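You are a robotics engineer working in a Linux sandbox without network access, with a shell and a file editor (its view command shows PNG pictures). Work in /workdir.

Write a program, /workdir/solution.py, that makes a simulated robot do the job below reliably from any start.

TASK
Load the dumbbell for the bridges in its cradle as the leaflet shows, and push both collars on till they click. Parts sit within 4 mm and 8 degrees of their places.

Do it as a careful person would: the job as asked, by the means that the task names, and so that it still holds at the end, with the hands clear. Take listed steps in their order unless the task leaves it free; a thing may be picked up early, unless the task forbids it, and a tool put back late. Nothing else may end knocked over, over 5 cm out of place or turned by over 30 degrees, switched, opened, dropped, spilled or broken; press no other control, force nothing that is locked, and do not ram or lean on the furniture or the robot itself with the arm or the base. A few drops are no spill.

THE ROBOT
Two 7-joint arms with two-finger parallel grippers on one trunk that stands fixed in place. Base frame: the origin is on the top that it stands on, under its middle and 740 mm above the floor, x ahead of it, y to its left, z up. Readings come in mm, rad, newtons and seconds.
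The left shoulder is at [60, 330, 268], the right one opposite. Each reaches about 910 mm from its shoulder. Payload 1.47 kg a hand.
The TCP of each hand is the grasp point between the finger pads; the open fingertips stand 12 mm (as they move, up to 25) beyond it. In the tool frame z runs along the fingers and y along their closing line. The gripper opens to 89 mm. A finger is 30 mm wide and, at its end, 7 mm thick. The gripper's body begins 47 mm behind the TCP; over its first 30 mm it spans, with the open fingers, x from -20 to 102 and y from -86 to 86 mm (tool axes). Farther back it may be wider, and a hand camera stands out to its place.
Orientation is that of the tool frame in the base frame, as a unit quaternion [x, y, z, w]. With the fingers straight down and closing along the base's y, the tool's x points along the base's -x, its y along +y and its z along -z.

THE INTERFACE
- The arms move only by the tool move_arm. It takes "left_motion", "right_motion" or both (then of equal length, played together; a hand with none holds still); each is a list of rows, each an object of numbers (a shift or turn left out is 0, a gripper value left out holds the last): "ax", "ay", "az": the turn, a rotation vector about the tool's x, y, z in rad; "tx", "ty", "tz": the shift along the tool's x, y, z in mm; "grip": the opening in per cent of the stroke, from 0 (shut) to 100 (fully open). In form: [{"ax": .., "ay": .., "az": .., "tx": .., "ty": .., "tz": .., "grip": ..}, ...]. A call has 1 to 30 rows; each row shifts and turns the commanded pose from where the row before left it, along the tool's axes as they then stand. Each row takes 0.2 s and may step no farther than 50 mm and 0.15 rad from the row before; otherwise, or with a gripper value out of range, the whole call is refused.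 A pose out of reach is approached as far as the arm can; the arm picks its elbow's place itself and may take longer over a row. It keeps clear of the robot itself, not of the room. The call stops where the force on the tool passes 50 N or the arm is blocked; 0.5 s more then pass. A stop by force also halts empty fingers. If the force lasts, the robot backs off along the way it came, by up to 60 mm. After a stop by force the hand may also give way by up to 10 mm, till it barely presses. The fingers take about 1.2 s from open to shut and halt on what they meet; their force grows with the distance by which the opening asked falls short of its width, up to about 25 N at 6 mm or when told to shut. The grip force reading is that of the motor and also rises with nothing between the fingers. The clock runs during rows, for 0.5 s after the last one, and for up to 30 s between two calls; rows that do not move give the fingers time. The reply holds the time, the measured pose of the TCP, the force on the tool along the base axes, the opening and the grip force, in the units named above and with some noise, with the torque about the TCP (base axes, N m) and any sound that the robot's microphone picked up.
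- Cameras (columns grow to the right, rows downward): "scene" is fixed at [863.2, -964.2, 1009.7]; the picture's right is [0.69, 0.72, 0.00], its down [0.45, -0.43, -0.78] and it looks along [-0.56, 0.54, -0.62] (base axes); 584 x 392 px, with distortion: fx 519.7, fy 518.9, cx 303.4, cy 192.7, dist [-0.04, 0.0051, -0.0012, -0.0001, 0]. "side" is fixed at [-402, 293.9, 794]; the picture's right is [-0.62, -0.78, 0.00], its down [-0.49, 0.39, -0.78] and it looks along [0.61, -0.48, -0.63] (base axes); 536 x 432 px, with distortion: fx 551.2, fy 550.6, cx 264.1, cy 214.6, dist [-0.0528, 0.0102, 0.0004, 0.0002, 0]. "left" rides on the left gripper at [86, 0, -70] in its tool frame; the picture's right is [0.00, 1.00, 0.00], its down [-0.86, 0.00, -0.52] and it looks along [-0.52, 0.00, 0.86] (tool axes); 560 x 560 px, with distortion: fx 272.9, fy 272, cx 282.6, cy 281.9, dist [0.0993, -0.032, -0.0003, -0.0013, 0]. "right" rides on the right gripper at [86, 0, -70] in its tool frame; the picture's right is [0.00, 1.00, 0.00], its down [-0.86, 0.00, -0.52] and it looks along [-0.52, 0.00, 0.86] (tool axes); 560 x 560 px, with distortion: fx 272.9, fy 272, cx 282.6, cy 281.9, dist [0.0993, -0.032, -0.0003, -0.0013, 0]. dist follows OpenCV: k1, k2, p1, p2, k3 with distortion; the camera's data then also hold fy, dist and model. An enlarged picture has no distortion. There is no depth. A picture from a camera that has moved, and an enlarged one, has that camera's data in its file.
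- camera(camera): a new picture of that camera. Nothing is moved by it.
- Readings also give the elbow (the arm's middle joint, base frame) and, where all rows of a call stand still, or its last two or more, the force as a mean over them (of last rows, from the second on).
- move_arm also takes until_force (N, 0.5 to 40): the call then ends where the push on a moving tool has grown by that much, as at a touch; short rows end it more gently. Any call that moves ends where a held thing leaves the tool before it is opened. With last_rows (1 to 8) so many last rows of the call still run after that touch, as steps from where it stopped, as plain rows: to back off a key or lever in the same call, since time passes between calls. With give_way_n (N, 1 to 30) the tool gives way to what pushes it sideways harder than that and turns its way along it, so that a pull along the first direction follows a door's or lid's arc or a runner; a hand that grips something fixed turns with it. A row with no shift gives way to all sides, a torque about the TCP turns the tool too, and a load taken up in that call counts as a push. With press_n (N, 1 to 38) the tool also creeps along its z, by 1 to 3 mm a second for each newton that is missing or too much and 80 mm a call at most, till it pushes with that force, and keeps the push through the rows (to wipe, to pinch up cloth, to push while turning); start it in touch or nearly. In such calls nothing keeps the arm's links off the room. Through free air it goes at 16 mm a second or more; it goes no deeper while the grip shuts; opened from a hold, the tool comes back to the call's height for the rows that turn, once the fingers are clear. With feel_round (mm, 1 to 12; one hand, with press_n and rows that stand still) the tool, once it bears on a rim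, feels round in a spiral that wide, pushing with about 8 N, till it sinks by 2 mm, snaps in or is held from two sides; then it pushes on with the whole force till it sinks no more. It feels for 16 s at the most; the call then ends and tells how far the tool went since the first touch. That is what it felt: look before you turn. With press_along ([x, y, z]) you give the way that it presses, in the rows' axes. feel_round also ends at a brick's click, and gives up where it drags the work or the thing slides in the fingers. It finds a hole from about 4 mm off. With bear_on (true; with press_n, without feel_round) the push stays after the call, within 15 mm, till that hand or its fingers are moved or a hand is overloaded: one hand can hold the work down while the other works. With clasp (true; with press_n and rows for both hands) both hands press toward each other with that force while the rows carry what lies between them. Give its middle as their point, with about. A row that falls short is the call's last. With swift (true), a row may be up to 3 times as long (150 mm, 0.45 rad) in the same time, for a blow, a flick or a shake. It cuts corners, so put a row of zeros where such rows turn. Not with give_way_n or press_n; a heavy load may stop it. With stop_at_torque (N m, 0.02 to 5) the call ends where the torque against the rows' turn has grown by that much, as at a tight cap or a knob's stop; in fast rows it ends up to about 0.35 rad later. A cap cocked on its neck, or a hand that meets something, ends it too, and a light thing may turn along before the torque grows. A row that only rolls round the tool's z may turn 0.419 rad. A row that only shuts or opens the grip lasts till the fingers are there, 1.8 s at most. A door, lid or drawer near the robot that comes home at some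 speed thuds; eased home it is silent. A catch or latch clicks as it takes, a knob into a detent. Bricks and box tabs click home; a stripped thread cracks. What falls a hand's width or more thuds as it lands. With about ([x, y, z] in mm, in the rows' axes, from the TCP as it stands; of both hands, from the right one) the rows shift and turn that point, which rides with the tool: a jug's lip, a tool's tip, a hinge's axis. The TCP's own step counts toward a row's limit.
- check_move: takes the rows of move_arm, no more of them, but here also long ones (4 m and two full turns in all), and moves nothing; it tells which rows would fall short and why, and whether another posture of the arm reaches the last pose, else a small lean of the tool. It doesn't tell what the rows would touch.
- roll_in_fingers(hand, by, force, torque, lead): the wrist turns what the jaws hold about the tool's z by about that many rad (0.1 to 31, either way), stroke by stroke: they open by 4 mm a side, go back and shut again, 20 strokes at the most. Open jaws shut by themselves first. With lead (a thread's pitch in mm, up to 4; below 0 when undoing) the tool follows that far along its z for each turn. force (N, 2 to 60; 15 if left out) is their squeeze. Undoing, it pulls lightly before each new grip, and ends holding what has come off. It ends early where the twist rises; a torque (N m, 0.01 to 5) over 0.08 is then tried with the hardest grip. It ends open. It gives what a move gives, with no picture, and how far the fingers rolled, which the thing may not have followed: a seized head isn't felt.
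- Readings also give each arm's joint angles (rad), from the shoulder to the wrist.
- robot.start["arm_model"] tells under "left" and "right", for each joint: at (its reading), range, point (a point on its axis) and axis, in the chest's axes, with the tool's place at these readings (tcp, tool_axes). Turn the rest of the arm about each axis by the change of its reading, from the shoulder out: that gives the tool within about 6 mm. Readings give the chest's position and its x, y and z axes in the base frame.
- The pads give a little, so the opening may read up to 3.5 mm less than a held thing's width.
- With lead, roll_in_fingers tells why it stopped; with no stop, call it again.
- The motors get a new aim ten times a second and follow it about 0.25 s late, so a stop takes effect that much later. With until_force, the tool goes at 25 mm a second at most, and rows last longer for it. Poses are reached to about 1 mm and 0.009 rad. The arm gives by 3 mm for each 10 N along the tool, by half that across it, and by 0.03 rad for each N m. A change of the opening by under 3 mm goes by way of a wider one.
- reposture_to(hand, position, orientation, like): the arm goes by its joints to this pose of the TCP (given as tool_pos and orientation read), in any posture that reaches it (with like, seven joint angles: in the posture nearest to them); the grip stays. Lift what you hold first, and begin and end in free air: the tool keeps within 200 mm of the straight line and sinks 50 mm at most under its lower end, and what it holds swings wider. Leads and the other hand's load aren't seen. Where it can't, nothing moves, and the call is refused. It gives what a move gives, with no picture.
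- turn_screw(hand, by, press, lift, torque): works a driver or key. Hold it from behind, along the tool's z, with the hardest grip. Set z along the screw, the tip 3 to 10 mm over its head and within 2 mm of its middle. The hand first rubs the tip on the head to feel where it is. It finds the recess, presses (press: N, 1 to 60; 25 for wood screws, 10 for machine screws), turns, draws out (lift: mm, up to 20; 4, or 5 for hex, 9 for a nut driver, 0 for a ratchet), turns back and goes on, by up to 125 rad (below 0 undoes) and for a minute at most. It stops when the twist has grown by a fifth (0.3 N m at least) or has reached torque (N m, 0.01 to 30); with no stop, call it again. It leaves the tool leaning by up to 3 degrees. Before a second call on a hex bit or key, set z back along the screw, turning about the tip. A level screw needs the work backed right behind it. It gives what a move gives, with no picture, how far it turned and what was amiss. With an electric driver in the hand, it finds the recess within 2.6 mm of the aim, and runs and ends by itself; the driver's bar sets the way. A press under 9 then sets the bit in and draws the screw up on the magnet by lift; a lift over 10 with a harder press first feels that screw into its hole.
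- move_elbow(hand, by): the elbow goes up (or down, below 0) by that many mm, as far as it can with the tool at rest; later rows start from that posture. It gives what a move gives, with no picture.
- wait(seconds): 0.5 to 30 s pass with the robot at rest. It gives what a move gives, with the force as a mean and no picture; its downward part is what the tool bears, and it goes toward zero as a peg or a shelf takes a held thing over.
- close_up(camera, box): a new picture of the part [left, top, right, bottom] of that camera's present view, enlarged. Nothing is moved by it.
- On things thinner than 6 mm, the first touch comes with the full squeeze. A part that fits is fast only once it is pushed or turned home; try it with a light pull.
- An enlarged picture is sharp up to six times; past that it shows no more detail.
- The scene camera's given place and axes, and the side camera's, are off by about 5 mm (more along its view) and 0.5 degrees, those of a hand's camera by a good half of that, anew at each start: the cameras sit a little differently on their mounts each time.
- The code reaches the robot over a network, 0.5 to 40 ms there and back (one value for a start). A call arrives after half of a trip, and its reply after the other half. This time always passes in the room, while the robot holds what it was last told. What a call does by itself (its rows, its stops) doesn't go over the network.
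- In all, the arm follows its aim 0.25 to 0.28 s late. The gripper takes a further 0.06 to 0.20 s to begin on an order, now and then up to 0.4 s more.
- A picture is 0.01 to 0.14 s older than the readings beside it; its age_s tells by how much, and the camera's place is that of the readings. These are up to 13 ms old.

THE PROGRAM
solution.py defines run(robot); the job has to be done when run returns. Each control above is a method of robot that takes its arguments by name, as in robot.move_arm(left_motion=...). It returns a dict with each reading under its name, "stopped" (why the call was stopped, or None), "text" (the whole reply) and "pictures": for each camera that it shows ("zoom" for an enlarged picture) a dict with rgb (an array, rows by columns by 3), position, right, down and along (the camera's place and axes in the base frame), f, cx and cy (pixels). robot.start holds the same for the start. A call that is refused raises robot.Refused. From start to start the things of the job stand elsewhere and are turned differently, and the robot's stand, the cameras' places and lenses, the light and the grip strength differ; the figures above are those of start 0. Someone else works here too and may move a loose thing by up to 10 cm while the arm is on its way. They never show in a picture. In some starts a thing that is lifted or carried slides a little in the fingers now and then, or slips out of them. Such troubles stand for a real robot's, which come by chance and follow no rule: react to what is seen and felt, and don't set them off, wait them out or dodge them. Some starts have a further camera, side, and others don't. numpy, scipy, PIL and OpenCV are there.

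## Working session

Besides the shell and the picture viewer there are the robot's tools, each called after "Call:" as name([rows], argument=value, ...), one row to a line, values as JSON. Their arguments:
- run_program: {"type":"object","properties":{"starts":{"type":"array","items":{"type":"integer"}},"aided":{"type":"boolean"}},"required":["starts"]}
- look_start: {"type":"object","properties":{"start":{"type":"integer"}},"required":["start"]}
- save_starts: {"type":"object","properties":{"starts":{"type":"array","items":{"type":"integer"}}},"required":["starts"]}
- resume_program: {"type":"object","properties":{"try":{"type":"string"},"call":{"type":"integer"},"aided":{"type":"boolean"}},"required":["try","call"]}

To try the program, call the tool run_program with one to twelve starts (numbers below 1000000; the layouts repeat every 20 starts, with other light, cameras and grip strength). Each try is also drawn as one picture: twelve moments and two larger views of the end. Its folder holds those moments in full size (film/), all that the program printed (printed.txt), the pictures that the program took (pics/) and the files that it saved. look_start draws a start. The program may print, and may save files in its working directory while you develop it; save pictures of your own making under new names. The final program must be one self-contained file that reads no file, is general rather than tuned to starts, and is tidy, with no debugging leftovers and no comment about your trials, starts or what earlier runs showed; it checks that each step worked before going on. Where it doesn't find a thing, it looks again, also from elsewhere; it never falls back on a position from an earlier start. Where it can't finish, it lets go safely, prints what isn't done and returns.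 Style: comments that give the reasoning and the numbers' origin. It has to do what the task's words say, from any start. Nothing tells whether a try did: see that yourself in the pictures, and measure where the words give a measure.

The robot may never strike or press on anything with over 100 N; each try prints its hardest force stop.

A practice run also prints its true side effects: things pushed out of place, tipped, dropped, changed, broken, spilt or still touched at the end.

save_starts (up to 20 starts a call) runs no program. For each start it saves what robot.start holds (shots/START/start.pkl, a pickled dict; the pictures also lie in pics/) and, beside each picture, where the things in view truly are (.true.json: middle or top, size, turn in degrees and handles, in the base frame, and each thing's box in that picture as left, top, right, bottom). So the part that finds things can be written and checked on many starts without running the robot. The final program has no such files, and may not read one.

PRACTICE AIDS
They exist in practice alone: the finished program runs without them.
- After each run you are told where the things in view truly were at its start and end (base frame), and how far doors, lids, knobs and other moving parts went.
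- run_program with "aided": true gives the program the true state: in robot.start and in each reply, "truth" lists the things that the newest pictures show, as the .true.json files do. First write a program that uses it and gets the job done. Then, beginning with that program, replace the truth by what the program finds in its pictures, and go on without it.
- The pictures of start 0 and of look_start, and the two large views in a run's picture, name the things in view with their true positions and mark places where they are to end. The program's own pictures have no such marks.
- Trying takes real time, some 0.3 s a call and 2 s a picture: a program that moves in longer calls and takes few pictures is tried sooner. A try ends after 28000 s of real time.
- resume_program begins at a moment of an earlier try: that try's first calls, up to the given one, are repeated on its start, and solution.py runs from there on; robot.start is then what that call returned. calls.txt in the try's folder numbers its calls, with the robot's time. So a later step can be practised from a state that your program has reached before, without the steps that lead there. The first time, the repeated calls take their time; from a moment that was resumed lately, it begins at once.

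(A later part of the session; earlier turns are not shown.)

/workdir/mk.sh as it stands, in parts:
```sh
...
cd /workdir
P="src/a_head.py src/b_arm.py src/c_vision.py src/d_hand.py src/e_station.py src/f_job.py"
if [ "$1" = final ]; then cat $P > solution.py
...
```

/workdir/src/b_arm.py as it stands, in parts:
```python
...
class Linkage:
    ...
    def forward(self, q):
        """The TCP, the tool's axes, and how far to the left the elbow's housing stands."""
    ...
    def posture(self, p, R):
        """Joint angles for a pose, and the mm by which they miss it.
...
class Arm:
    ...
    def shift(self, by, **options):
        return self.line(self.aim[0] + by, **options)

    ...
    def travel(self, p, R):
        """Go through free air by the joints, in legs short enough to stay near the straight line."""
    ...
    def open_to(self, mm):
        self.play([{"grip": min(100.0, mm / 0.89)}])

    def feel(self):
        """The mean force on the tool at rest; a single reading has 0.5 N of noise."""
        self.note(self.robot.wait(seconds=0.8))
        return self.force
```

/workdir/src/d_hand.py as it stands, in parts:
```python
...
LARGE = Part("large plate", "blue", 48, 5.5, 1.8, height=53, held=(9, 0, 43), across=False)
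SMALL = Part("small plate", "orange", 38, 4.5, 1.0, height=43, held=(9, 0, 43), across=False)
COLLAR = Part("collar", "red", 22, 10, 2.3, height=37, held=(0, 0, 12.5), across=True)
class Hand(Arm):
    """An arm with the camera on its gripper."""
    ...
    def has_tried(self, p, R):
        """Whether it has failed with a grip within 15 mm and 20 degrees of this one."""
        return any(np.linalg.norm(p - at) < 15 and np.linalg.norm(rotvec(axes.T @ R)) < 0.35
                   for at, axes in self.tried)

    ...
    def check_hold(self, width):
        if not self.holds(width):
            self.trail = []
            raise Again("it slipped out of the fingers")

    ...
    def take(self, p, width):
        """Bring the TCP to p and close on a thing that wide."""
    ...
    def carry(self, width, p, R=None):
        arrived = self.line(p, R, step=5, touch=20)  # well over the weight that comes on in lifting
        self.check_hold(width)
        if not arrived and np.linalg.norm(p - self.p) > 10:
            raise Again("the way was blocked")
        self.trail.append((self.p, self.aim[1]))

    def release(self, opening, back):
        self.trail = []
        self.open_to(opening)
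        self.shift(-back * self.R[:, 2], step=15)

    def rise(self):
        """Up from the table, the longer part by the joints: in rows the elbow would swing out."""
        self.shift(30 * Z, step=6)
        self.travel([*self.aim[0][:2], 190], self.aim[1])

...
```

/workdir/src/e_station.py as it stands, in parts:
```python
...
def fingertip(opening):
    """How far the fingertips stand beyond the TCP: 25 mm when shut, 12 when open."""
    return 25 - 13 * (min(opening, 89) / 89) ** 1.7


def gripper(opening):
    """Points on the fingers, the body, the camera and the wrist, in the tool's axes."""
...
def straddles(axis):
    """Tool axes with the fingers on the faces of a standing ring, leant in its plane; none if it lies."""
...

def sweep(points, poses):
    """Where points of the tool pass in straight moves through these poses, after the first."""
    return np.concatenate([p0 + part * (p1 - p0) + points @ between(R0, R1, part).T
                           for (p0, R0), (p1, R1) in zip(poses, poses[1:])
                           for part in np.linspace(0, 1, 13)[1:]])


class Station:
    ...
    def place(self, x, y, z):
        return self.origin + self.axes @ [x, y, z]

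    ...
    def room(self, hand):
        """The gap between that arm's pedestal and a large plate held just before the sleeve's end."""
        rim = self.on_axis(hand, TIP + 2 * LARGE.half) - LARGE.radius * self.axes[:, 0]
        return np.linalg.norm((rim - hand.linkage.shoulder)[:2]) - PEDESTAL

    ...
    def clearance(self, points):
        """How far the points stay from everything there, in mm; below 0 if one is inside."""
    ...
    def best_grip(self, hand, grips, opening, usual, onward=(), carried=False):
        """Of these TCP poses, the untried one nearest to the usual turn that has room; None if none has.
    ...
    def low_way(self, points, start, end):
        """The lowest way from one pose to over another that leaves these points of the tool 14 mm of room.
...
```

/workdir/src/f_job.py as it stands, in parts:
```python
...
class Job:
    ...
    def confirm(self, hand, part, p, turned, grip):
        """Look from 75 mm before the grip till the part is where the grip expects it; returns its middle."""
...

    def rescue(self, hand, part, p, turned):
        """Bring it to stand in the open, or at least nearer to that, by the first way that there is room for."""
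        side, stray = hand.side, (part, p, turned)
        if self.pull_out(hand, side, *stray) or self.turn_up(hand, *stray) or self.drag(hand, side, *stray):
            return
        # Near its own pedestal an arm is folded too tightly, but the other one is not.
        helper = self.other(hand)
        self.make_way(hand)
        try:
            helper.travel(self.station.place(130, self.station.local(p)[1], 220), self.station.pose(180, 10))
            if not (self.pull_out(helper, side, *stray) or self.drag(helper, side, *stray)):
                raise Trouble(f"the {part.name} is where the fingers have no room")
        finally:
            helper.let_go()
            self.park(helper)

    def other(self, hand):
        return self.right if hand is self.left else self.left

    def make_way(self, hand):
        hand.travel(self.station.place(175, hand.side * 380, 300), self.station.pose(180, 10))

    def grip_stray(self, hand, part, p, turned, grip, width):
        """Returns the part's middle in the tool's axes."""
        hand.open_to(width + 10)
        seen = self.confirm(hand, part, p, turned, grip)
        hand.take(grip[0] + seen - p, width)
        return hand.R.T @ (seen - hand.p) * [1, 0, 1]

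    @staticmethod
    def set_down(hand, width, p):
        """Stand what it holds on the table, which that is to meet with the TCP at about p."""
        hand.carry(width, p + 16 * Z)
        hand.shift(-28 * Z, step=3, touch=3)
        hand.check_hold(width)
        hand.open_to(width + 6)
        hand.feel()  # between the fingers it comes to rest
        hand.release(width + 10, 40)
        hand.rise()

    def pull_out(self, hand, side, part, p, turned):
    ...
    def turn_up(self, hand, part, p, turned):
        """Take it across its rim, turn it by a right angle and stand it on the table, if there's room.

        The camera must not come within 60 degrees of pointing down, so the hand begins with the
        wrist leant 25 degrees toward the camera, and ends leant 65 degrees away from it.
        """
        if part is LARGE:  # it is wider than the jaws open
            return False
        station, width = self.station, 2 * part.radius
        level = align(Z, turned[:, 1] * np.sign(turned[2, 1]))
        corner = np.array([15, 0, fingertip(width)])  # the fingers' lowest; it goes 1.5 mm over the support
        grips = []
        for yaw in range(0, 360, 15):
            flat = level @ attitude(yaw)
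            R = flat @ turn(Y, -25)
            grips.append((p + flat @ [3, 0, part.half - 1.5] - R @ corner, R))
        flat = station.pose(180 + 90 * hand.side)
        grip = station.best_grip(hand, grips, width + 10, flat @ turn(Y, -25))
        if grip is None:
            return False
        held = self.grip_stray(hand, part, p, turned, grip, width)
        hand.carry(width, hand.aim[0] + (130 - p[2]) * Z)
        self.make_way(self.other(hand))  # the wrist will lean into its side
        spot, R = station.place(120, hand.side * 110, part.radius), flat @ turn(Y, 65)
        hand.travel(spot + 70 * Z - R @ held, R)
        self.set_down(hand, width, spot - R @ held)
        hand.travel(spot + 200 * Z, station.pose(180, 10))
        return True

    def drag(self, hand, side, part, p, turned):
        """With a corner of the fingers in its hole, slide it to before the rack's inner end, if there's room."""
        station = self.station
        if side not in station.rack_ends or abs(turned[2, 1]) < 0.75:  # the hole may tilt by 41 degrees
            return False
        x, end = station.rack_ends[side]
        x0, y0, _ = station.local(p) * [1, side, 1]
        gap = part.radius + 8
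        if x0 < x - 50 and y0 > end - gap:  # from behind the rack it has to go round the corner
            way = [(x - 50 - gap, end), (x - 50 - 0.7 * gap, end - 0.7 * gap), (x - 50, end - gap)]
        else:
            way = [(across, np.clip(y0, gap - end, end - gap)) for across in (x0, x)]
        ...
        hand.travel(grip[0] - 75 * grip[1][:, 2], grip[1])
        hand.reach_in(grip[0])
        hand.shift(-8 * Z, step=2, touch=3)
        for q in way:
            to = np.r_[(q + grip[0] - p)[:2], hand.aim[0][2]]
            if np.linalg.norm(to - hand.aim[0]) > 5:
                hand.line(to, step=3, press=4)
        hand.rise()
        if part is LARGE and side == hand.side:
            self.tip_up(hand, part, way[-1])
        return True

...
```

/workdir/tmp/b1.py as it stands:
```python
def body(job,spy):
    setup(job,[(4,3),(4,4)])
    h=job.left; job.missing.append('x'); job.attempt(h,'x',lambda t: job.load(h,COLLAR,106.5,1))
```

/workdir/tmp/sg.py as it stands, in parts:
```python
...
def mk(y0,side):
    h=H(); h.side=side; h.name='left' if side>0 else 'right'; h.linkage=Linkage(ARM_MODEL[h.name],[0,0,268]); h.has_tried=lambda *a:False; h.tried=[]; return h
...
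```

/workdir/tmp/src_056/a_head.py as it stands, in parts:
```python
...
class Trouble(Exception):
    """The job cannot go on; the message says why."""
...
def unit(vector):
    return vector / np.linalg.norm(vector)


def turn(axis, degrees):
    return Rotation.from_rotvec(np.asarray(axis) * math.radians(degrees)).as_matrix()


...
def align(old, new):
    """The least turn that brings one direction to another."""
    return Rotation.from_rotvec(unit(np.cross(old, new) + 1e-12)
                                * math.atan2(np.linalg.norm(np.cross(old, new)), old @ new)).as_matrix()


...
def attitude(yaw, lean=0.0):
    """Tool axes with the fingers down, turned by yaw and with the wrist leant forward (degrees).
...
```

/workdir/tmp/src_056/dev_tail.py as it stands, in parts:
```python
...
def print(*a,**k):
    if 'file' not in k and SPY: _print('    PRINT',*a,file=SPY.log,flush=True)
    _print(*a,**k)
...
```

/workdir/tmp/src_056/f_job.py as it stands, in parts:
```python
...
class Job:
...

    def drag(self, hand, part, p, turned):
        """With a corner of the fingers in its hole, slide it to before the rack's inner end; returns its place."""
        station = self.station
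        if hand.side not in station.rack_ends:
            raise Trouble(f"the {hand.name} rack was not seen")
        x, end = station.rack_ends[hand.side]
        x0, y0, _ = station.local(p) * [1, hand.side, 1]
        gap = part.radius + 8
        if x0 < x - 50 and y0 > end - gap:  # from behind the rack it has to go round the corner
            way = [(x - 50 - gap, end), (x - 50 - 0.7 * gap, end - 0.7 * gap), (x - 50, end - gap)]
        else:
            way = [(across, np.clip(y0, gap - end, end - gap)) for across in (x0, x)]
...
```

```bash
cd /workdir && cp -r src tmp/src_060 && python - <<'E'
s=open('src/f_job.py').read()
a=s.index("    def rescue(self"); b=s.index("    def drag(self")
new='''    def rescue(self, hand, part, p, turned):
        """Bring it to stand in the open, or at least nearer to that, by the first way that there is room for."""
        if not any(way(hand, part, p, turned) for way in (self.pull_out, self.turn_up, self.lift_out, self.drag)):
            raise Trouble(f"the {part.name} is where the fingers have no room")

    def grip_stray(self, hand, part, p, turned, grip, width):
        """Returns the part's middle in the tool's axes."""
        hand.open_to(width + 10)
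        seen = self.confirm(hand, part, p, turned, grip)
        hand.take(grip[0] + seen - p, width)
        return hand.R.T @ (seen - hand.p) * [1, 0, 1]

    @staticmethod
    def set_down(hand, width, p):
        """Put what it holds on the table, which that is to meet with the TCP at about p."""
        hand.carry(width, p + 16 * Z)
        hand.shift(-28 * Z, step=3, touch=3)
        hand.check_hold(width)
        hand.open_to(width + 6)
        hand.feel()  # between the fingers it comes to rest
        hand.release(width + 10, 40)
        hand.rise()

    def move_out(self, hand, part, p, turned, grip, width, R, height):
        """Take it by a low way to the open table, and leave it with its middle so high and the tool turned to R."""
        held = self.grip_stray(hand, part, p, turned, grip, width)
        points = np.r_[gripper(width), held + part.shape[0][::3] @ turned.T @ grip[1]]
        end = self.station.place(112, hand.side * 120, height) - R @ held
        for pose in self.station.low_way(points, hand.aim, (end, R)):
            hand.carry(width, *pose)
        self.set_down(hand, width, end)

    def pull_out(self, hand, part, p, turned):
        """Pinch 12 mm of the rim of a part that stands in a tight spot, and stand it in the open, if there's room."""
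        width, inside, usual = 2 * part.half, part.radius - 12, self.station.pose(180, 12)
        grips = [(p - R @ [inside * math.sin(angle), 0, inside * math.cos(angle) + fingertip(width)], R)
                 for R in straddles(turned[:, 1]) for angle in np.radians([-30, -15, 0, 15, 30])]
        grip = self.station.best_grip(hand, grips, width + 10, usual, carried=True)
        if grip is not None:
            self.move_out(hand, part, p, turned, grip, width, usual, part.radius)
        return grip is not None

    def lift_out(self, hand, part, p, turned):
        """Take a part that lies in a tight spot across its rim, and lay it in the open, if there's room."""
        width, flat = 2 * part.radius, self.usual(hand, COLLAR, 0)
        for lean in (0, 15, -12, 30):
            R = flat @ turn(Y, lean)
            grip = self.station.best_grip(hand, spans(part, p, turned, lean), width + 10, R, carried=True)
            if grip is not None:
                self.move_out(hand, part, p, turned, grip, width, R, part.half)
                return True
        return False

    def turn_up(self, hand, part, p, turned):
        """Take it across its rim, turn it by a right angle and stand it on the table, if there's room.

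        The camera must not come within 60 degrees of pointing down, so the hand begins with the
        wrist leant 25 degrees toward the camera, and ends leant 65 degrees away from it.
        """
        station, width, flat = self.station, 2 * part.radius, self.usual(hand, COLLAR, 0)
        grip = station.best_grip(hand, spans(part, p, turned, -25), width + 10, flat @ turn(Y, -25))
        if grip is None:
            return False
        held = self.grip_stray(hand, part, p, turned, grip, width)
        hand.carry(width, hand.aim[0] + (130 - p[2]) * Z)
        other = self.right if hand is self.left else self.left  # the wrist will lean into its side
        other.travel(station.place(175, other.side * 380, 300), station.pose(180, 10))
        spot, R = station.place(120, hand.side * 110, part.radius), flat @ turn(Y, 65)
        hand.travel(spot + 70 * Z - R @ held, R)
        self.set_down(hand, width, spot - R @ held)
        hand.travel(spot + 200 * Z, station.pose(180, 10))
        return True

'''
s=s[:a]+new+s[b:]
s=s.replace('''    def drag(self, hand, side, part, p, turned):
        """With a corner of the fingers in its hole, slide it to before the rack's inner end, if there's room."""
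        station = self.station
''','''    def drag(self, hand, part, p, turned):
        """With a corner of the fingers in its hole, slide it to before the rack's inner end, if there's room."""
        station, side = self.station, hand.side
''')
s=s.replace("if part is LARGE and side == hand.side:","if part is LARGE:")
open('src/f_job.py','w').write(s)
e=open('src/e_station.py').read()
e=e.replace('''def sweep(points, poses):''','''def spans(part, p, turned, lean):
    """TCP poses with the fingers across the rim of a lying ring, and the wrist leant away from the camera."""
    if part is LARGE:  # it is wider than the jaws open
        return []
    level, low = align(Z, turned[:, 1] * np.sign(turned[2, 1])), -np.sign(lean)
    corner = [15 * low, 0, fingertip(2 * part.radius)]  # the fingers' lowest; it goes 1.5 mm over the support
    return [(p + flat @ [3 * low, 0, part.half - 1.5] - R @ corner, R) for yaw in range(0, 360, 10)
            for flat in [level @ attitude(yaw)] for R in [flat @ turn(Y, lean)]]


def sweep(points, poses):''')
open('src/e_station.py','w').write(e)
E
diff tmp/src_056/f_job.py src/f_job.py | head -150
cat > tmp/cov5.py <<'E'
exec(open('tmp/sg.py').read().split("if __name__=='__main__':\n  for")[0])
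import multiprocessing as mp, traceback
class Done(Exception): pass
def stop(*a,**k): raise Done()
def case(a):
    y0,side,part,flat,x,y=a; part={'L':LARGE,'S':SMALL,'C':COLLAR}[part]
    k={LARGE:(2,1),SMALL:(3,2),COLLAR:(4,3)}[part]
    st=station(y0,[k,k]); h=mk(y0,side); job=Job.__new__(Job); job.station=st
    h.open_to=stop
    p=st.place(x,side*y,part.half if flat else part.radius); R=turn(X,90) if flat else np.eye(3)
    if st.clearance(p+part.shape[0][::4]@R.T+[0,0,1.5])<-1: return '#'
    for c,f in (('.',job.pick),('p',job.pull_out),('t',job.turn_up),('l',job.lift_out),('d',job.drag)):
        try: f(h,part,p,R)
        except Done: return c
    return 'X'
if __name__=='__main__':
  xs=(112,30,5,-20,-45,-80); ys=(120,135,160,185,210)
  with mp.Pool(2) as P:
    for y0,side in ((-50,1),(-50,-1),(0,-1),(-100,-1)):
        cols=[]
        for part,flat in (('S',1),('C',1)):
            r=P.map(case,[(y0,side,part,flat,x,y) for x in xs for y in ys]); cols.append([''.join(r[i*len(ys):(i+1)*len(ys)]) for i in range(len(xs))])
        print(y0,side,'S C flat; columns',ys)
        for i,x in enumerate(xs): print('%4d'%x,'  '.join(c[i] for c in cols),flush=True)
E
time python tmp/cov5.py
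```

```text
374,379c374,375
<         if self.pull_out(hand, part, p, turned):
<             return
<         if part is LARGE:  # it is wider than the jaws open
<             self.tip_up(hand, part, self.drag(hand, part, p, turned))
<         elif not self.turn_up(hand, part, p, turned):
<             self.drag(hand, part, p, turned)
---
>         if not any(way(hand, part, p, turned) for way in (self.pull_out, self.turn_up, self.lift_out, self.drag)):
>             raise Trouble(f"the {part.name} is where the fingers have no room")
390c386
<         """Stand what it holds on the table, which that is to meet with the TCP at about p."""
---
>         """Put what it holds on the table, which that is to meet with the TCP at about p."""
398a395,403
>     def move_out(self, hand, part, p, turned, grip, width, R, height):
>         """Take it by a low way to the open table, and leave it with its middle so high and the tool turned to R."""
>         held = self.grip_stray(hand, part, p, turned, grip, width)
>         points = np.r_[gripper(width), held + part.shape[0][::3] @ turned.T @ grip[1]]
>         end = self.station.place(112, hand.side * 120, height) - R @ held
>         for pose in self.station.low_way(points, hand.aim, (end, R)):
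>             hand.carry(width, *pose)
>         self.set_down(hand, width, end)
> 
401c406
<         station, width, inside = self.station, 2 * part.half, part.radius - 12
---
>         width, inside, usual = 2 * part.half, part.radius - 12, self.station.pose(180, 12)
404,413c409,423
<         R = station.pose(180, 12)
<         grip = station.best_grip(hand, grips, width + 10, R, carried=True)
<         if grip is None:
<             return False
<         held = self.grip_stray(hand, part, p, turned, grip, width)
<         end = station.place(110, hand.side * 130, part.radius) - R @ held
<         for pose in station.low_way(np.r_[gripper(width), held + part.shape[0][::3]], hand.aim, (end, R)):
<             hand.carry(width, *pose)
<         self.set_down(hand, width, end)
<         return True
---
>         grip = self.station.best_grip(hand, grips, width + 10, usual, carried=True)
>         if grip is not None:
>             self.move_out(hand, part, p, turned, grip, width, usual, part.radius)
>         return grip is not None
> 
>     def lift_out(self, hand, part, p, turned):
>         """Take a part that lies in a tight spot across its rim, and lay it in the open, if there's room."""
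>         width, flat = 2 * part.radius, self.usual(hand, COLLAR, 0)
>         for lean in (0, 15, -12, 30):
>             R = flat @ turn(Y, lean)
>             grip = self.station.best_grip(hand, spans(part, p, turned, lean), width + 10, R, carried=True)
>             if grip is not None:
>                 self.move_out(hand, part, p, turned, grip, width, R, part.half)
>                 return True
>         return False
421,430c431,432
<         station, width = self.station, 2 * part.radius
<         level = align(Z, turned[:, 1] * np.sign(turned[2, 1]))
<         corner = np.array([15, 0, fingertip(width)])  # the fingers' lowest; it goes 1.5 mm over the support
<         grips = []
<         for yaw in range(0, 360, 15):
<             flat = level @ attitude(yaw)
<             R = flat @ turn(Y, -25)
<             grips.append((p + flat @ [3, 0, part.half - 1.5] - R @ corner, R))
<         flat = station.pose(180 + 90 * hand.side)
<         grip = station.best_grip(hand, grips, width + 10, flat @ turn(Y, -25))
---
>         station, width, flat = self.station, 2 * part.radius, self.usual(hand, COLLAR, 0)
>         grip = station.best_grip(hand, spans(part, p, turned, -25), width + 10, flat @ turn(Y, -25))
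436c438
<         other.travel(station.place(175, other.side * 350, 300), station.pose(180, 10))
---
>         other.travel(station.place(175, other.side * 380, 300), station.pose(180, 10))
444,449c446,451
<         """With a corner of the fingers in its hole, slide it to before the rack's inner end; returns its place."""
<         station = self.station
<         if hand.side not in station.rack_ends:
<             raise Trouble(f"the {hand.name} rack was not seen")
<         x, end = station.rack_ends[hand.side]
<         x0, y0, _ = station.local(p) * [1, hand.side, 1]
---
>         """With a corner of the fingers in its hole, slide it to before the rack's inner end, if there's room."""
>         station, side = self.station, hand.side
>         if side not in station.rack_ends or abs(turned[2, 1]) < 0.75:  # the hole may tilt by 41 degrees
>             return False
>         x, end = station.rack_ends[side]
>         x0, y0, _ = station.local(p) * [1, side, 1]
456c458
<         way = [station.place(across, hand.side * out, p[2]) for across, out in way]
---
>         way = [station.place(across, side * out, p[2]) for across, out in way]
465,466c467,468
<         if grip is None or abs(turned[2, 1]) < 0.75:  # or its hole is tilted by more than 41 degrees
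<             raise Trouble(f"the {part.name} is where the fingers have no room")
---
>         if grip is None:
>             return False
476c478,480
<         return np.r_[way[-1][:2], part.half]
---
>         if part is LARGE:
>             self.tip_up(hand, part, way[-1])
>         return True
-50 1 S C flat; columns (120, 135, 160, 185, 210)
 112 l####  tt###
  30 ddlll  ttttt
   5 Xdllt  Xtttt
 -20 XXllt  XXltt
 -45 XXltt  XXltt
 -80 #Xttt  XXttt
-50 -1 S C flat; columns (120, 135, 160, 185, 210)
 112 l####  tt###
  30 ddddX  Xtttt
   5 XXXX#  XXXXt
 -20 XXXX#  XXXt#
 -45 XXX##  XXXX#
 -80 llX##  lllX#
0 -1 S C flat; columns (120, 135, 160, 185, 210)
 112 l####  tt###
  30 dllll  ttttt
   5 XXllt  XXttt
 -20 XXllt  XXltt
 -45 Xlllt  Xlltt
 -80 llllX  lltll
-100 -1 S C flat; columns (120, 135, 160, 185, 210)
 112 l####  tt###
  30 XXXX#  Xdttt
   5 XX###  XXX##
 -20 XX###  XX###
 -45 X####  XX###
 -80 X####  XX###
real	2m39.496s
user	4m55.961s
sys	0m0.220s
```

```bash
cd /workdir && python - <<'E'
s=open('src/f_job.py').read()
old=s[s.index("    def move_out(self"):s.index("    def turn_up(self")]
new='''    def move_out(self, hand, part, p, turned, grip, width, spot, R):
        """Take it by a low way to that spot of the open table, and leave it there with the tool turned to R."""
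        held = self.grip_stray(hand, part, p, turned, grip, width)
        points = np.r_[gripper(width), held + part.shape[0][::3] @ turned.T @ grip[1]]
        for pose in self.station.low_way(points, hand.aim, (spot - R @ held, R)):
            hand.carry(width, *pose)
        self.set_down(hand, width, spot - R @ held)

    def pull_out(self, hand, part, p, turned):
        """Pinch 12 mm of the rim of a part that stands in a tight spot, and stand it in the open, if there's room."""
        station, width, inside = self.station, 2 * part.half, part.radius - 12
        grips = [(p - R @ [inside * math.sin(angle), 0, inside * math.cos(angle) + fingertip(width)], R)
                 for R in straddles(turned[:, 1]) for angle in np.radians([-30, -15, 0, 15, 30])]
        R = station.pose(180, 12)
        grip = station.best_grip(hand, grips, width + 10, R, carried=True)
        if grip is not None:
            self.move_out(hand, part, p, turned, grip, width, station.place(110, hand.side * 130, part.radius), R)
        return grip is not None

    def lift_out(self, hand, part, p, turned):
        """Take a part that lies in a tight spot across its rim, and lay it in the open, if there's room."""
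        station, width = self.station, 2 * part.radius
        for lean in (0, 15, -12, 30):
            R = station.pose(180 + 45 * hand.side) @ turn(Y, lean)  # on a slant it fits between plates and leaflet
            grip = station.best_grip(hand, spans(part, p, turned, lean), width + 10, R, carried=True)
            if grip is not None:
                self.move_out(hand, part, p, turned, grip, width, station.place(122, hand.side * 75, part.half), R)
                return True
        return False

'''
s=s.replace(old,new); open('src/f_job.py','w').write(s)
E
sed -i 's/xs=(112,30/xs=(122,30/; s/ys=(120,135/ys=(75,135/' tmp/cov5.py; time python tmp/cov5.py
```

```text
-50 1 S C flat; columns (75, 135, 160, 185, 210)
 122 t####  tt###
  30 #dlll  #tttt
   5 #dllt  #tttt
 -20 #Xllt  #Xltt
 -45 #Xltt  #Xltt
 -80 #Xttt  #Xttt
-50 -1 S C flat; columns (75, 135, 160, 185, 210)
 122 t####  tt###
  30 #dddX  #tttt
   5 #XXX#  #XXXt
 -20 #XXX#  #XXt#
 -45 #XX##  #XXX#
 -80 llX##  lllX#
0 -1 S C flat; columns (75, 135, 160, 185, 210)
 122 t####  tt###
  30 #llll  #tttt
   5 #Xllt  #Xttt
 -20 #Xllt  #Xltt
 -45 #lllt  #lltt
 -80 #lllX  Xltll
-100 -1 S C flat; columns (75, 135, 160, 185, 210)
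 122 t####  tt###
  30 #XXX#  #dttt
   5 #X###  #XX##
 -20 #X###  #X###
 -45 #####  #X###
 -80 l####  lX###
real	1m56.522s
user	3m31.076s
sys	0m0.179s
```

```bash
cd /workdir && cat > tmp/cov6.py <<'E'
exec(open('tmp/sg.py').read().split("if __name__=='__main__':\n  for")[0])
import multiprocessing as mp
def case(a):
    y0,side,part,x,y=a; part={'S':SMALL,'C':COLLAR}[part]
    k={SMALL:(3,2),COLLAR:(4,3)}[part]
    st=station(y0,[k,k]); h=mk(y0,side)
    p=st.place(x,side*y,part.half); T=turn(X,90); out=[]
    for lean in (-25,-12,0,15,30,45):
      for up in (0,7) if part is COLLAR else (0,):
        for carried in (True,False):
            R=st.pose(180+45*side)@turn(Y,lean)
            g=st.best_grip(h,spans(part,p+up*Z,T,lean),2*part.radius+10,R,carried=carried)
            if g is not None: out.append((lean,up,'c' if carried else '-')); break
    return a,out
if __name__=='__main__':
  with mp.Pool(2) as P:
    for r in P.map(case,[(-50,1,'C',-20,135),(-50,1,'C',-45,135),(-50,1,'C',-80,135),(-50,1,'C',-20,186),(-50,1,'S',-20,135),(-50,-1,'C',5,135),(-50,-1,'C',5,160),(-50,-1,'C',5,185),(-50,-1,'C',-20,160),(-50,-1,'C',-20,185),(-50,-1,'C',-45,135),(0,-1,'C',5,135),(0,-1,'C',-20,135),(0,-1,'C',-20,160),(0,-1,'S',5,135)]): print(r)
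E
time python tmp/cov6.py
```

```text
((-50, 1, 'C', -20, 135), [(45, 0, 'c'), (45, 7, 'c')])
((-50, 1, 'C', -45, 135), [(45, 7, 'c')])
((-50, 1, 'C', -80, 135), [(45, 0, 'c'), (45, 7, 'c')])
((-50, 1, 'C', -20, 186), [(-25, 0, 'c'), (-25, 7, 'c'), (-12, 0, 'c'), (-12, 7, 'c'), (0, 0, 'c'), (0, 7, 'c'), (15, 0, 'c'), (15, 7, 'c'), (30, 0, 'c'), (30, 7, 'c'), (45, 0, 'c'), (45, 7, 'c')])
((-50, 1, 'S', -20, 135), [(45, 0, '-')])
((-50, -1, 'C', 5, 135), [(15, 7, 'c')])
((-50, -1, 'C', 5, 160), [])
((-50, -1, 'C', 5, 185), [(30, 7, 'c')])
((-50, -1, 'C', -20, 160), [])
((-50, -1, 'C', -20, 185), [(-25, 0, 'c')])
((-50, -1, 'C', -45, 135), [(45, 0, 'c'), (45, 7, 'c')])
((0, -1, 'C', 5, 135), [(0, 7, 'c'), (15, 7, 'c'), (45, 0, '-'), (45, 7, '-')])
((0, -1, 'C', -20, 135), [(15, 7, '-')])
((0, -1, 'C', -20, 160), [(15, 0, 'c'), (15, 7, 'c'), (45, 0, 'c'), (45, 7, 'c')])
((0, -1, 'S', 5, 135), [(45, 0, '-')])
real	0m45.771s
user	1m26.084s
sys	0m0.147s
```

```bash
cd /workdir && python - <<'E'
s=open('src/f_job.py').read()
s=s.replace('''        station, width = self.station, 2 * part.radius
        for lean in (0, 15, -12, 30):
''','''        station, width = self.station, 2 * part.radius
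        upper = p + 7 * Z if part is COLLAR else p  # for a plain lift, 11 mm of its 20 are enough
        for lean in (0, 15, -12, 30):
''').replace("spans(part, p, turned, lean), width + 10, R, carried=True)","spans(part, upper, turned, lean), width + 10, R, carried=True)")
open('src/f_job.py','w').write(s)
E
python res.py 058_start509 tmp/b1.py
```

```text
1353 solution.py
[124.8984352531646, -49.78506788873906, 0.0]
```

Call:
resume_program(try="057_start509", call=349, aided=true)

```text
start 509: the program ran to its end; ended at 799 s after 188 calls; force stops 0; side effects: none; picture: runs/061_start509/film.png
truly, at the start (base frame, mm): dumbbell bar middle [236.0, -44.0, 20.0], turned 176.0 degrees; large weight plate middle [248.0, 136.0, 53.0], turned 180.0 degrees; large weight plate middle [248.0, 182.0, 53.0], turned -180.0 degrees; small weight plate middle [247.0, 228.0, 43.0], turned 180.0 degrees; large weight plate middle [248.0, -236.0, 53.0], turned 180.0 degrees; large weight plate middle [248.0, -282.0, 53.0], turned 180.0 degrees; small weight plate middle [243.0, -328.0, 43.0], turned 0.0 degrees; lock collar middle [243.0, 274.0, 37.0], turned 180.0 degrees; lock collar middle [243.0, -374.0, 37.0], turned 0.0 degrees; leaflet middle [413.0, -34.0, 133.0], turned -91.0 degrees; leaflet middle [671.0, -50.0, 133.0], turned 90.0 degrees
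truly, at the end (base frame, mm): dumbbell bar middle [124.0, -49.0, 62.0], turned 180.0 degrees; large weight plate middle [124.0, 21.0, 60.0], turned 180.0 degrees; large weight plate middle [124.0, 33.0, 60.0], turned 180.0 degrees; small weight plate middle [124.0, 43.0, 60.0], turned 180.0 degrees; large weight plate middle [124.0, -120.0, 60.0], turned 180.0 degrees; large weight plate middle [124.0, -131.0, 60.0], turned 180.0 degrees; small weight plate middle [124.0, -141.0, 61.0], turned 180.0 degrees; lock collar middle [104.0, 136.0, 10.0], turned 91.0 degrees; lock collar middle [124.0, -157.0, 62.0], turned 180.0 degrees; leaflet middle [413.0, -34.0, 133.0], turned -91.0 degrees
x: the arm cannot get there
x: the fingers met something on their way in
x: the arm cannot get there
x: the arm cannot get there
x: the arm cannot get there
x: the arm cannot get there
x: the fingers met something on their way in
x: the arm was stopped on its way: stopped (left hand): the arm was blocked (forearm on something outside); the commanded pose is now the measured one
x: the fingers met something on their way in
Not done: Trouble('the collar is where the fingers have no room')
calls 185 maxW 554
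```

```bash
cd /workdir && grep -v -E 'close_up|wait|FIT locate|changed' runs/061_start509/log.txt | cut -c1-260 | awk '{print}' | grep -v -E 'repo l \[(23[456]|27[01]|269|30[01]|299)\.' | head -120
```

```text
14 556s move l [235.5, 175.1, 200.3] F [-0.7, -0.1, 0.1] M [-0.03, -0.02, 0.02] w 54.2 q [-0.14 -0.89  0.63  2.67  0.52  1.46  1.7 ] W343  
15 reposture_to REFUSED it found no way there; nothing moved
    PRINT x: the arm cannot get there
16 557s move l [235.5, 175.1, 200.2] F [0.6, -0.6, 0.6] M [0.02, 0.0, 0.01] w 63.7 q [-0.14 -0.89  0.63  2.67  0.52  1.46  1.7 ] W343  
17 558s move l [235.5, 175.1, 200.2] F [-0.4, 0.8, -0.6] M [0.01, 0.01, -0.05] w 63.7 q [-0.14 -0.89  0.63  2.67  0.52  1.46  1.7 ] W343  
30 578s move l [235.8, 174.9, 200.0] F [-0.3, 0.3, -0.3] M [0.02, 0.02, -0.03] w 54.1 q [-0.14 -0.89  0.63  2.67  0.53  1.47  1.7 ] W342  
31 580s repo l [184.7, 148.3, 147.2] F [1.0, 0.2, -0.1] M [0.0, 0.04, 0.0] w 54.1 q [-0.04 -0.79  0.81  2.72  0.59  1.42  0.82] W345  
32 582s repo l [132.6, 122.0, 94.4] F [0.3, -1.0, 0.9] M [0.01, 0.01, 0.02] w 54.1 q [ 0.43 -0.35  0.6   2.74  0.44  1.17  0.16] W373  
    FIT confirm v8 [105.69 135.25  10.53] moved [ 1.37 -1.63  0.  ] axis [0.03 0.01 1.  ] share 0.97 [('lock', [104.0, 136.0, 10.0], 91.0, 180)]
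35 584s move l [120.6, 127.5, 63.2] F [0.6, -1.1, -0.5] M [0.01, 0.02, -0.01] w 54.1 q [ 0.45 -0.28  0.64  2.8   0.47  1.03  0.16] W359  
36 586s move l [110.8, 133.4, 41.9] F [-0.1, 0.1, -0.4] M [0.0, -0.02, 0.0] w 54.1 q [ 0.46 -0.23  0.66  2.85  0.5   0.94  0.16] W350 stopped in row 6 (left hand): UNTIL; the commanded pose now lies on the row's line, as far along as the tool g 
    PRINT x: the fingers met something on their way in
37 588s move l [110.8, 133.2, 42.0] F [-0.6, 1.2, 0.5] M [-0.08, -0.01, -0.03] w 64.0 q [ 0.46 -0.23  0.66  2.85  0.5   0.94  0.16] W349  
38 590s move l [146.5, 113.8, 122.2] F [-0.1, 1.0, -0.9] M [0.02, 0.02, 0.01] w 64.0 q [ 0.42 -0.37  0.56  2.67  0.4   1.26  0.17] W379  
39 591s repo l [223.3, 157.0, 190.9] F [-0.3, 0.1, 0.5] M [-0.01, -0.02, 0.05] w 64.0 q [-0.12 -0.72  0.72  2.58  0.46  1.49 -0.01] W344  
52 611s move l [235.5, 175.4, 199.8] F [-1.3, 0.5, -0.4] M [0.0, 0.01, -0.01] w 54.2 q [-0.14 -0.9   0.63  2.67  0.52  1.46  1.71] W342  
53 612s repo l [171.0, 156.2, 152.0] F [0.7, 0.6, 0.7] M [-0.02, -0.04, 0.02] w 54.2 q [-0.04 -1.3   0.84  2.87  0.82  1.58  1.36] W338  
54 reposture_to REFUSED it found no way there; nothing moved
    PRINT x: the arm cannot get there
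55 613s move l [170.9, 156.5, 152.5] F [0.1, 0.0, 0.3] M [0.0, 0.0, 0.02] w 63.9 q [-0.04 -1.3   0.83  2.87  0.82  1.58  1.36] W338  
56 615s move l [179.9, 156.5, 242.1] F [0.6, -0.8, 0.8] M [0.02, -0.01, 0.02] w 63.9 q [-0.13 -1.24  0.63  2.64  0.61  1.75  1.36] W334  
69 635s move l [235.6, 175.4, 200.1] F [0.1, 0.2, 0.2] M [0.01, -0.02, 0.0] w 53.7 q [-0.14 -0.9   0.63  2.67  0.53  1.47  1.7 ] W342  
70 637s repo l [171.6, 156.4, 152.8] F [-1.0, -0.4, 0.3] M [-0.02, -0.05, -0.03] w 53.7 q [-0.01 -1.27  0.82  2.87  0.8   1.55  1.65] W347  
71 reposture_to REFUSED it found no way there; nothing moved
    PRINT x: the arm cannot get there
72 638s move l [171.6, 156.5, 152.7] F [0.3, 0.6, 0.9] M [0.01, -0.01, 0.01] w 63.1 q [-0.01 -1.26  0.82  2.87  0.8   1.55  1.65] W347  
73 639s move l [179.4, 156.8, 242.4] F [0.1, 1.0, 0.3] M [-0.05, 0.02, 0.0] w 63.1 q [-0.09 -1.21  0.62  2.64  0.59  1.72  1.66] W347  
86 660s move l [236.2, 174.9, 199.8] F [0.2, 0.1, -0.2] M [0.02, 0.02, 0.0] w 53.9 q [-0.15 -0.89  0.64  2.67  0.53  1.46  1.7 ] W341  
87 662s repo l [170.7, 156.1, 152.8] F [0.1, 0.3, 0.4] M [0.02, 0.02, 0.05] w 53.9 q [-0.05 -1.31  0.84  2.87  0.83  1.59  0.74] W334  
88 reposture_to REFUSED it found no way there; nothing moved
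    PRINT x: the arm cannot get there
89 663s move l [170.7, 156.1, 152.8] F [0.0, 0.4, 0.3] M [0.01, 0.01, -0.01] w 64.1 q [-0.05 -1.31  0.84  2.87  0.83  1.59  0.74] W334  
90 664s move l [180.5, 157.1, 242.0] F [-0.4, 0.0, -0.9] M [-0.02, 0.05, 0.02] w 64.1 q [-0.15 -1.24  0.63  2.64  0.62  1.75  0.74] W330  
103 684s move l [235.9, 175.2, 199.9] F [0.4, 0.3, 0.0] M [0.01, 0.01, -0.04] w 54.1 q [-0.14 -0.89  0.63  2.67  0.52  1.46  1.7 ] W343  
104 685s repo l [171.4, 155.9, 152.3] F [-0.1, -0.1, -0.1] M [0.0, -0.02, 0.03] w 54.1 q [-0.03 -1.28  0.83  2.87  0.81  1.57  1.9 ] W341  
105 reposture_to REFUSED it found no way there; nothing moved
    PRINT x: the arm cannot get there
106 686s move l [171.4, 155.9, 152.3] F [0.4, -0.2, -0.2] M [0.0, 0.02, 0.0] w 64.0 q [-0.03 -1.28  0.83  2.87  0.81  1.57  1.9 ] W341  
107 688s move l [179.9, 155.8, 242.3] F [-0.1, -0.5, -0.2] M [0.0, 0.04, 0.0] w 64.0 q [-0.11 -1.22  0.63  2.64  0.6   1.73  1.9 ] W340  
120 710s move l [235.4, 175.1, 199.9] F [-0.6, 0.7, 0.2] M [-0.01, 0.01, -0.01] w 54.1 q [-0.14 -0.9   0.63  2.67  0.53  1.46  1.7 ] W343  
121 712s repo l [167.5, 137.4, 149.7] F [0.5, 0.2, 0.4] M [0.03, 0.01, 0.02] w 54.1 q [ 0.05 -1.02  0.98  2.72  0.62  1.45  1.96] W344  
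122 714s repo l [99.2, 100.4, 99.4] F [0.1, -0.8, -0.7] M [0.02, -0.03, -0.03] w 54.1 q [ 0.97 -0.17  0.53  2.6  -0.03  1.2   2.88] W326  
    FIT confirm v29 [104.65 136.65  10.52] moved [ 0.51 -0.29  0.  ] axis [0.03 0.   1.  ] share 1.00 [('lock', [104.0, 136.0, 10.0], 91.0, 180)]
125 716s move l [102.6, 116.2, 69.5] F [-0.4, 0.1, -0.4] M [0.01, 0.0, 0.0] w 54.1 q [ 0.95 -0.14  0.53  2.68 -0.05  1.09  2.9 ] W317  
126 717s move l [102.4, 121.6, 58.4] F [0.4, -0.2, 0.3] M [0.0, 0.0, 0.01] w 54.1 q [ 0.95 -0.13  0.54  2.72 -0.06  1.03  2.9 ] W316 stopped in row 4 (left hand): UNTIL; the commanded pose now lies on the row's line, as far along as the tool g 
    PRINT x: the fingers met something on their way in
127 718s move l [102.7, 122.3, 59.1] F [-0.4, -1.4, 0.9] M [-0.09, -0.04, -0.05] w 63.9 q [ 0.95 -0.13  0.54  2.71 -0.07  1.04  2.9 ] W315  
128 720s move l [96.7, 78.8, 138.1] F [1.2, 0.1, -0.7] M [-0.03, -0.02, 0.0] w 63.9 q [ 0.96 -0.2   0.55  2.49 -0.02  1.32  2.86] W332  
129 723s repo l [164.6, 119.3, 177.8] F [0.8, -0.4, 0.8] M [-0.03, -0.04, 0.02] w 63.9 q [ 0.08 -0.91  0.98  2.59  0.48  1.49  1.54] W347  
130 724s repo l [232.7, 159.6, 218.7] F [-0.1, -0.7, -0.1] M [0.0, -0.01, -0.03] w 63.9 q [-0.1  -0.89  0.73  2.57  0.42  1.49  0.78] W341  
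143 744s move l [235.3, 175.3, 200.5] F [-0.6, -0.4, 0.5] M [0.03, 0.01, -0.02] w 54.0 q [-0.14 -0.9   0.63  2.67  0.52  1.47  1.7 ] W342  
144 745s repo l [202.3, 167.8, 179.6] F [-0.6, -0.4, 0.2] M [-0.02, -0.04, -0.03] w 54.0 q [-0.07 -1.22  0.73  2.82  0.69  1.51  1.46] W339  
145 746s repo l [168.6, 159.8, 160.3] F [-0.3, 0.6, 0.1] M [0.04, 0.0, -0.01] w 54.0 q [ 0.01 -1.66  0.88  2.92  0.89  1.71  1.21] W346  
146 reposture_to REFUSED it found no way there; nothing moved
147 748s repo l [111.6, 168.0, 209.2] F [0.2, -0.1, 0.3] M [-0.01, 0.03, -0.03] w 54.0 q [ 0.64 -1.53  0.32  2.97  0.47  1.59  1.68] W553 stopped (left hand): the arm was blocked (forearm on something outside); the commanded pose is now the measure ['the left 
    PRINT x: the arm was stopped on its way: stopped (left hand): the arm was blocked (forearm on something outside); the commanded pose is now the measured one
148 749s move l [111.5, 168.0, 209.1] F [0.4, -0.2, 0.1] M [-0.02, -0.01, 0.01] w 64.0 q [ 0.64 -1.53  0.32  2.97  0.47  1.59  1.68] W553  ['the left forearm leant on something, up to 49 N', 'hardest press of base, trunk or arm so far: 126 N', 'stops so far: 1
149 750s move l [111.5, 168.0, 209.1] F [-0.4, 0.1, -0.4] M [0.0, 0.04, 0.02] w 64.0 q [ 0.64 -1.53  0.32  2.97  0.47  1.59  1.68] W553  ['hardest press of base, trunk or arm so far: 126 N', 'stops so far: 1']
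150 752s repo l [206.2, 184.1, 234.5] F [-0.2, 0.3, -0.3] M [-0.01, 0.02, -0.02] w 64.0 q [-0.19 -1.2   0.54  2.71  0.59  1.67  0.55] W329  ['hardest press of base, trunk or arm so far: 126 N', 'stops so far: 1']
163 771s move l [236.0, 175.2, 199.8] F [0.1, 0.3, -0.2] M [0.01, 0.02, 0.0] w 53.8 q [-0.14 -0.89  0.63  2.67  0.52  1.46  1.7 ] W343  ['hardest press of base, trunk or arm so far: 126 N', 'stops so far: 1']
164 773s repo l [177.4, 138.2, 149.4] F [-0.2, -0.2, 0.4] M [0.02, -0.02, -0.01] w 53.8 q [ 0.05 -0.78  0.89  2.68  0.51  1.4   2.27] W349  ['hardest press of base, trunk or arm so far: 126 N', 'stops so far: 1']
165 774s repo l [118.7, 101.2, 100.0] F [-0.8, 0.3, -0.1] M [0.01, -0.02, -0.01] w 53.8 q [ 0.   -0.4   1.27  2.56  0.37  1.3   2.84] W305  ['hardest press of base, trunk or arm so far: 126 N', 'stops so far: 1']
    FIT confirm v38 [104.26 136.74  10.51] moved [-0.03 -0.13  0.  ] axis [0.03 0.   1.  ] share 1.00 [('lock', [104.0, 136.0, 10.0], 91.0, 180)]
168 777s move l [111.9, 117.8, 69.7] F [-0.3, -0.8, 1.0] M [0.06, -0.01, -0.01] w 53.8 q [-0.02 -0.37  1.33  2.64  0.4   1.19  2.84] W298  ['hardest press of base, trunk or arm so far: 126 N', 'stops so far: 1']
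169 777s move l [113.0, 118.1, 69.2] F [0.7, 1.0, 0.0] M [-0.02, -0.01, -0.01] w 53.8 q [-0.02 -0.37  1.33  2.64  0.39  1.18  2.84] W298  ['hardest press of base, trunk or arm so far: 126 N', 'stops so far: 1']
170 778s move l [113.3, 120.0, 63.5] F [0.7, 1.9, 2.2] M [-0.24, -0.06, 0.06] w 53.8 q [-0.03 -0.36  1.34  2.66  0.4   1.15  2.84] W297 stopped in row 3 (left hand): UNTIL; the commanded pose now lies on the row's line, as far along as the tool g ['hardest pre
    PRINT x: the fingers met something on their way in
171 780s move l [112.5, 119.6, 63.6] F [0.4, 0.7, 2.2] M [-0.22, -0.04, 0.07] w 64.4 q [-0.03 -0.36  1.35  2.66  0.4   1.16  2.85] W297  ['hardest press of base, trunk or arm so far: 126 N', 'stops so far: 1']
172 781s move l [129.5, 79.2, 142.7] F [-0.8, 0.0, 0.5] M [-0.01, 0.02, 0.0] w 64.4 q [-0.01 -0.42  1.21  2.43  0.34  1.44  2.84] W310  ['hardest press of base, trunk or arm so far: 126 N', 'stops so far: 1']
173 784s repo l [215.5, 139.6, 200.9] F [0.4, -0.1, 0.1] M [-0.01, 0.0, 0.03] w 64.4 q [-0.04 -0.71  0.79  2.52  0.38  1.49  1.42] W347  ['hardest press of base, trunk or arm so far: 126 N', 'stops so far: 1']
    PRINT Not done: Trouble('the collar is where the fingers have no room')
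    PRINT calls 185 maxW 554
```

```bash
cd /workdir && grep -E '^147 ' runs/061_start509/log.txt | cut -c1-700; cat src/dev_log.py; cat > tmp/po.py <<'E'
exec(open('tmp/sg.py').read().split("if __name__=='__main__':\n  for")[0])
np.set_printoptions(precision=2,suppress=True,linewidth=200)
h=mk(-50,1); L=h.linkage
print(L.low,L.high); print(L.points); print(L.axes); print(L.at, L.tcp)
st=station(-50,[(4,3),(4,4)]); job=Job.__new__(Job); job.station=st
h.has_tried=lambda p,R: Hand.has_tried(h,p,R)
class Done(Exception): pass
def stop(*a,**k): raise Done()
h.open_to=stop
p=np.array([104.2,136.9,9.3]); R=align(Z,unit(np.array([.03,.01,1])))@turn(X,90)
for i in range(12):
    for c,f in (('t',job.turn_up),('l',job.lift_out),('d',job.drag)):
        try: f(h,COLLAR,p,R)
        except Done:
            g=h.tried[-1]; a=g[0]-75*g[1][:,2]
            q,m=L.posture(a,g[1]); q2,m2=L.posture(*g)
            print(c,a,'z',g[1][:,2],'x',g[1][:,0],'q',q,round(L.forward(q)[2]),'q2',q2,'wrist',round(np.linalg.norm((g[0]-250*g[1][:,2]-L.shoulder)[:2])), 'room',round(st.clearance(sweep(gripper(54),[(a,g[1]),g])),1)); break
    else: print('X'); break
E
python tmp/po.py
```

```text
147 748s repo l [111.6, 168.0, 209.2] F [0.2, -0.1, 0.3] M [-0.01, 0.03, -0.03] w 54.0 q [ 0.64 -1.53  0.32  2.97  0.47  1.59  1.68] W553 stopped (left hand): the arm was blocked (forearm on something outside); the commanded pose is now the measure ['the left forearm leant on something, up to 160 N', 'hardest press of base, trunk or arm so far: 126 N', 'stops so far: 1']

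np.set_printoptions(precision=2, suppress=True, linewidth=200)
import pickle
class Spy:
    """dev only: logs calls"""
    def __init__(s,robot,verbose=True):
        s.r=robot; s.start=robot.start; s.Refused=robot.Refused; s.n=0; s.verbose=verbose; s.truth=robot.start.get('truth')
        s.link=Linkage(ARM_MODEL['left'],[0,0,268]) if 'arm_model' not in robot.start else Linkage(robot.start['arm_model']['left'],robot.start['chest position'])
        s.maxW=0; s.log=open('log.txt','w')
    def __getattr__(s,name):
        f=getattr(s.r,name)
        def g(**kw):
            s.n+=1
            try: r=f(**kw)
            except s.Refused as e:
                print(s.n,name,'REFUSED',e,file=s.log,flush=True); raise
            if 'truth' in r:
                old={} if not s.truth else {(t['name'],tuple(t['centre'])) for t in s.truth}
                ch=[(t['name'].split()[0],*map(int,t['centre']),int(t['yaw']),t['tilt']) for t in r['truth'] if (t['name'],tuple(t['centre'])) not in old]
                s.truth=r['truth']
                if ch and name not in('camera','close_up'): print('      changed',ch,file=s.log,flush=True)
            if name in('camera','close_up'):
                s.pic=dict(r['pictures'].get('zoom',{}))
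                print(s.n,name,kw,file=s.log,flush=True)
            elif 'left_tool_pos' in r:
                W=s.link.forward(np.array(r['left_joint angles']))[2]; s.maxW=max(s.maxW,W)
                h=kw.get('hand') or ('left' if 'left_motion' in kw else 'right' if 'right_motion' in kw else getattr(s,'h','left')); s.h=h
                extra=[l for l in r['text'].split('\n') if not l.startswith(('left_','right_','time','chest','left joints','right joints','stopped','head pan'))]
                print(s.n,'%.0fs'%r['time'],name[:4],h[0],r[h+'_tool_pos'],'F',r[h+'_ft_force'],'M',r[h+'_moment'],'w',r[h+'_width'],'q',np.array(r[h+'_joint angles']),'W%d'%W,(r['stopped'] or '').replace('the force on the tool changed by as much as was asked','UNTIL')[:110],extra or '',file=s.log,flush=True)
            else: print(s.n,name,r['text'][:300],file=s.log,flush=True)
            return r
        return g
    def say(s,*a): print('   ',*a,file=s.log,flush=True)
    def T(s,only=None):
        s.camera(camera='scene')
        s.say('T',[(t['name'].split()[0],*map(int,t['centre']),int(t['yaw']),t['tilt']) for t in s.truth or [] if t['name']!='leaflet' and t['centre'][0]<200 or (only and only in t['name'])])
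[-3.05 -2.02 -3.05 -0.05 -3.05  0.   -3.05] [3.05 2.06 3.05 3.16 3.05 3.11 3.05]
[[ 60.  330.  268. ]
 [ 60.  330.  268. ]
 [ 69.7 323.2 560.8]
 [105.1 284.5 558.7]
 [339.4  29.4 616.6]
 [339.4  29.4 616.6]
 [390.7 -26.7 519.6]]
[[ 0.    0.   -1.  ]
 [ 0.57  0.82  0.  ]
 [-0.03  0.02 -1.  ]
 [ 0.74  0.68 -0.01]
 [-0.67  0.74  0.06]
 [ 0.74  0.67  0.  ]
 [ 0.    0.    1.  ]]
[ 0.61  0.04  0.22  1.59 -0.01  1.51 -2.31] [390.7 -26.7 369.8]
t [132.72 152.75  93.24] z [-0.39 -0.22 -0.89] x [ 0.77  0.45 -0.45] q [-0.05 -1.    0.84  3.02  1.03  1.49  0.5 ] 338 q2 [ 0.25 -0.54  0.9   3.09  1.26  0.95  0.53] wrist 198 room -1.9
t [132.72 122.74  93.54] z [-0.39  0.2  -0.9 ] x [ 0.77 -0.46 -0.44] q [ 0.42 -0.36  0.61  2.75  0.45  1.16  0.15] 373 q2 [ 1.01 -0.15  0.11  2.89  0.4   0.81  0.25] wrist 281 room -2.2
l [106.83 137.78 103.83] z [-0.03 -0.01 -1.  ] x [ 0.64  0.77 -0.03] q [ 0.18 -1.82  1.13  2.98  1.19  1.91  1.21] 375 q2 [ 0.75 -0.66  0.94  3.14  0.98  0.67  1.59] wrist 197 room 3.4
l [106.83 137.78 103.83] z [-0.03 -0.01 -1.  ] x [ 0.17  0.98 -0.02] q [ 0.18 -1.82  1.13  2.98  1.19  1.91  1.73] 375 q2 [ 0.75 -0.66  0.94  3.14  0.98  0.67  2.12] wrist 197 room 8.3
l [106.83 137.78 103.83] z [-0.03 -0.01 -1.  ] x [ 0.94 -0.34 -0.02] q [ 0.18 -1.82  1.13  2.98  1.19  1.91 -0.01] 375 q2 [ 0.75 -0.66  0.94  3.14  0.98  0.67  0.37] wrist 197 room 5.7
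l [106.83 137.78 103.83] z [-0.03 -0.01 -1.  ] x [-0.34  0.94  0.  ] q [ 0.18 -1.82  1.13  2.98  1.19  1.91  2.26] 375 q2 [ 0.75 -0.66  0.94  3.14  0.98  0.67  2.64] wrist 197 room 7.7
l [100.07 100.26  99.03] z [ 0.06  0.48 -0.87] x [0.17 0.86 0.49] q [ 1.02 -0.18  0.47  2.61 -0.03  1.19  2.87] 330 q2 [ 1.08 -0.07  0.39  2.77 -0.11  0.93  2.93] wrist 316 room 0.8
l [ 70.93 124.71  99.66] z [ 0.44  0.16 -0.88] x [0.83 0.3  0.47] q [ 2.12 -0.49 -0.24  2.89 -0.53  1.13  2.61] 403 q2 [ 1.83 -0.28 -0.14  3.   -0.69  0.79  2.64] wrist 243 room -0.9
l [119.68 101.97  98.43] z [-0.2   0.46 -0.87] x [-0.28  0.82  0.5 ] q [ 0.01 -0.39  1.25  2.56  0.37  1.29  2.84] 307 q2 [-0.14 -0.33  1.5   2.73  0.44  1.04  2.83] wrist 323 room 0.7
X
```

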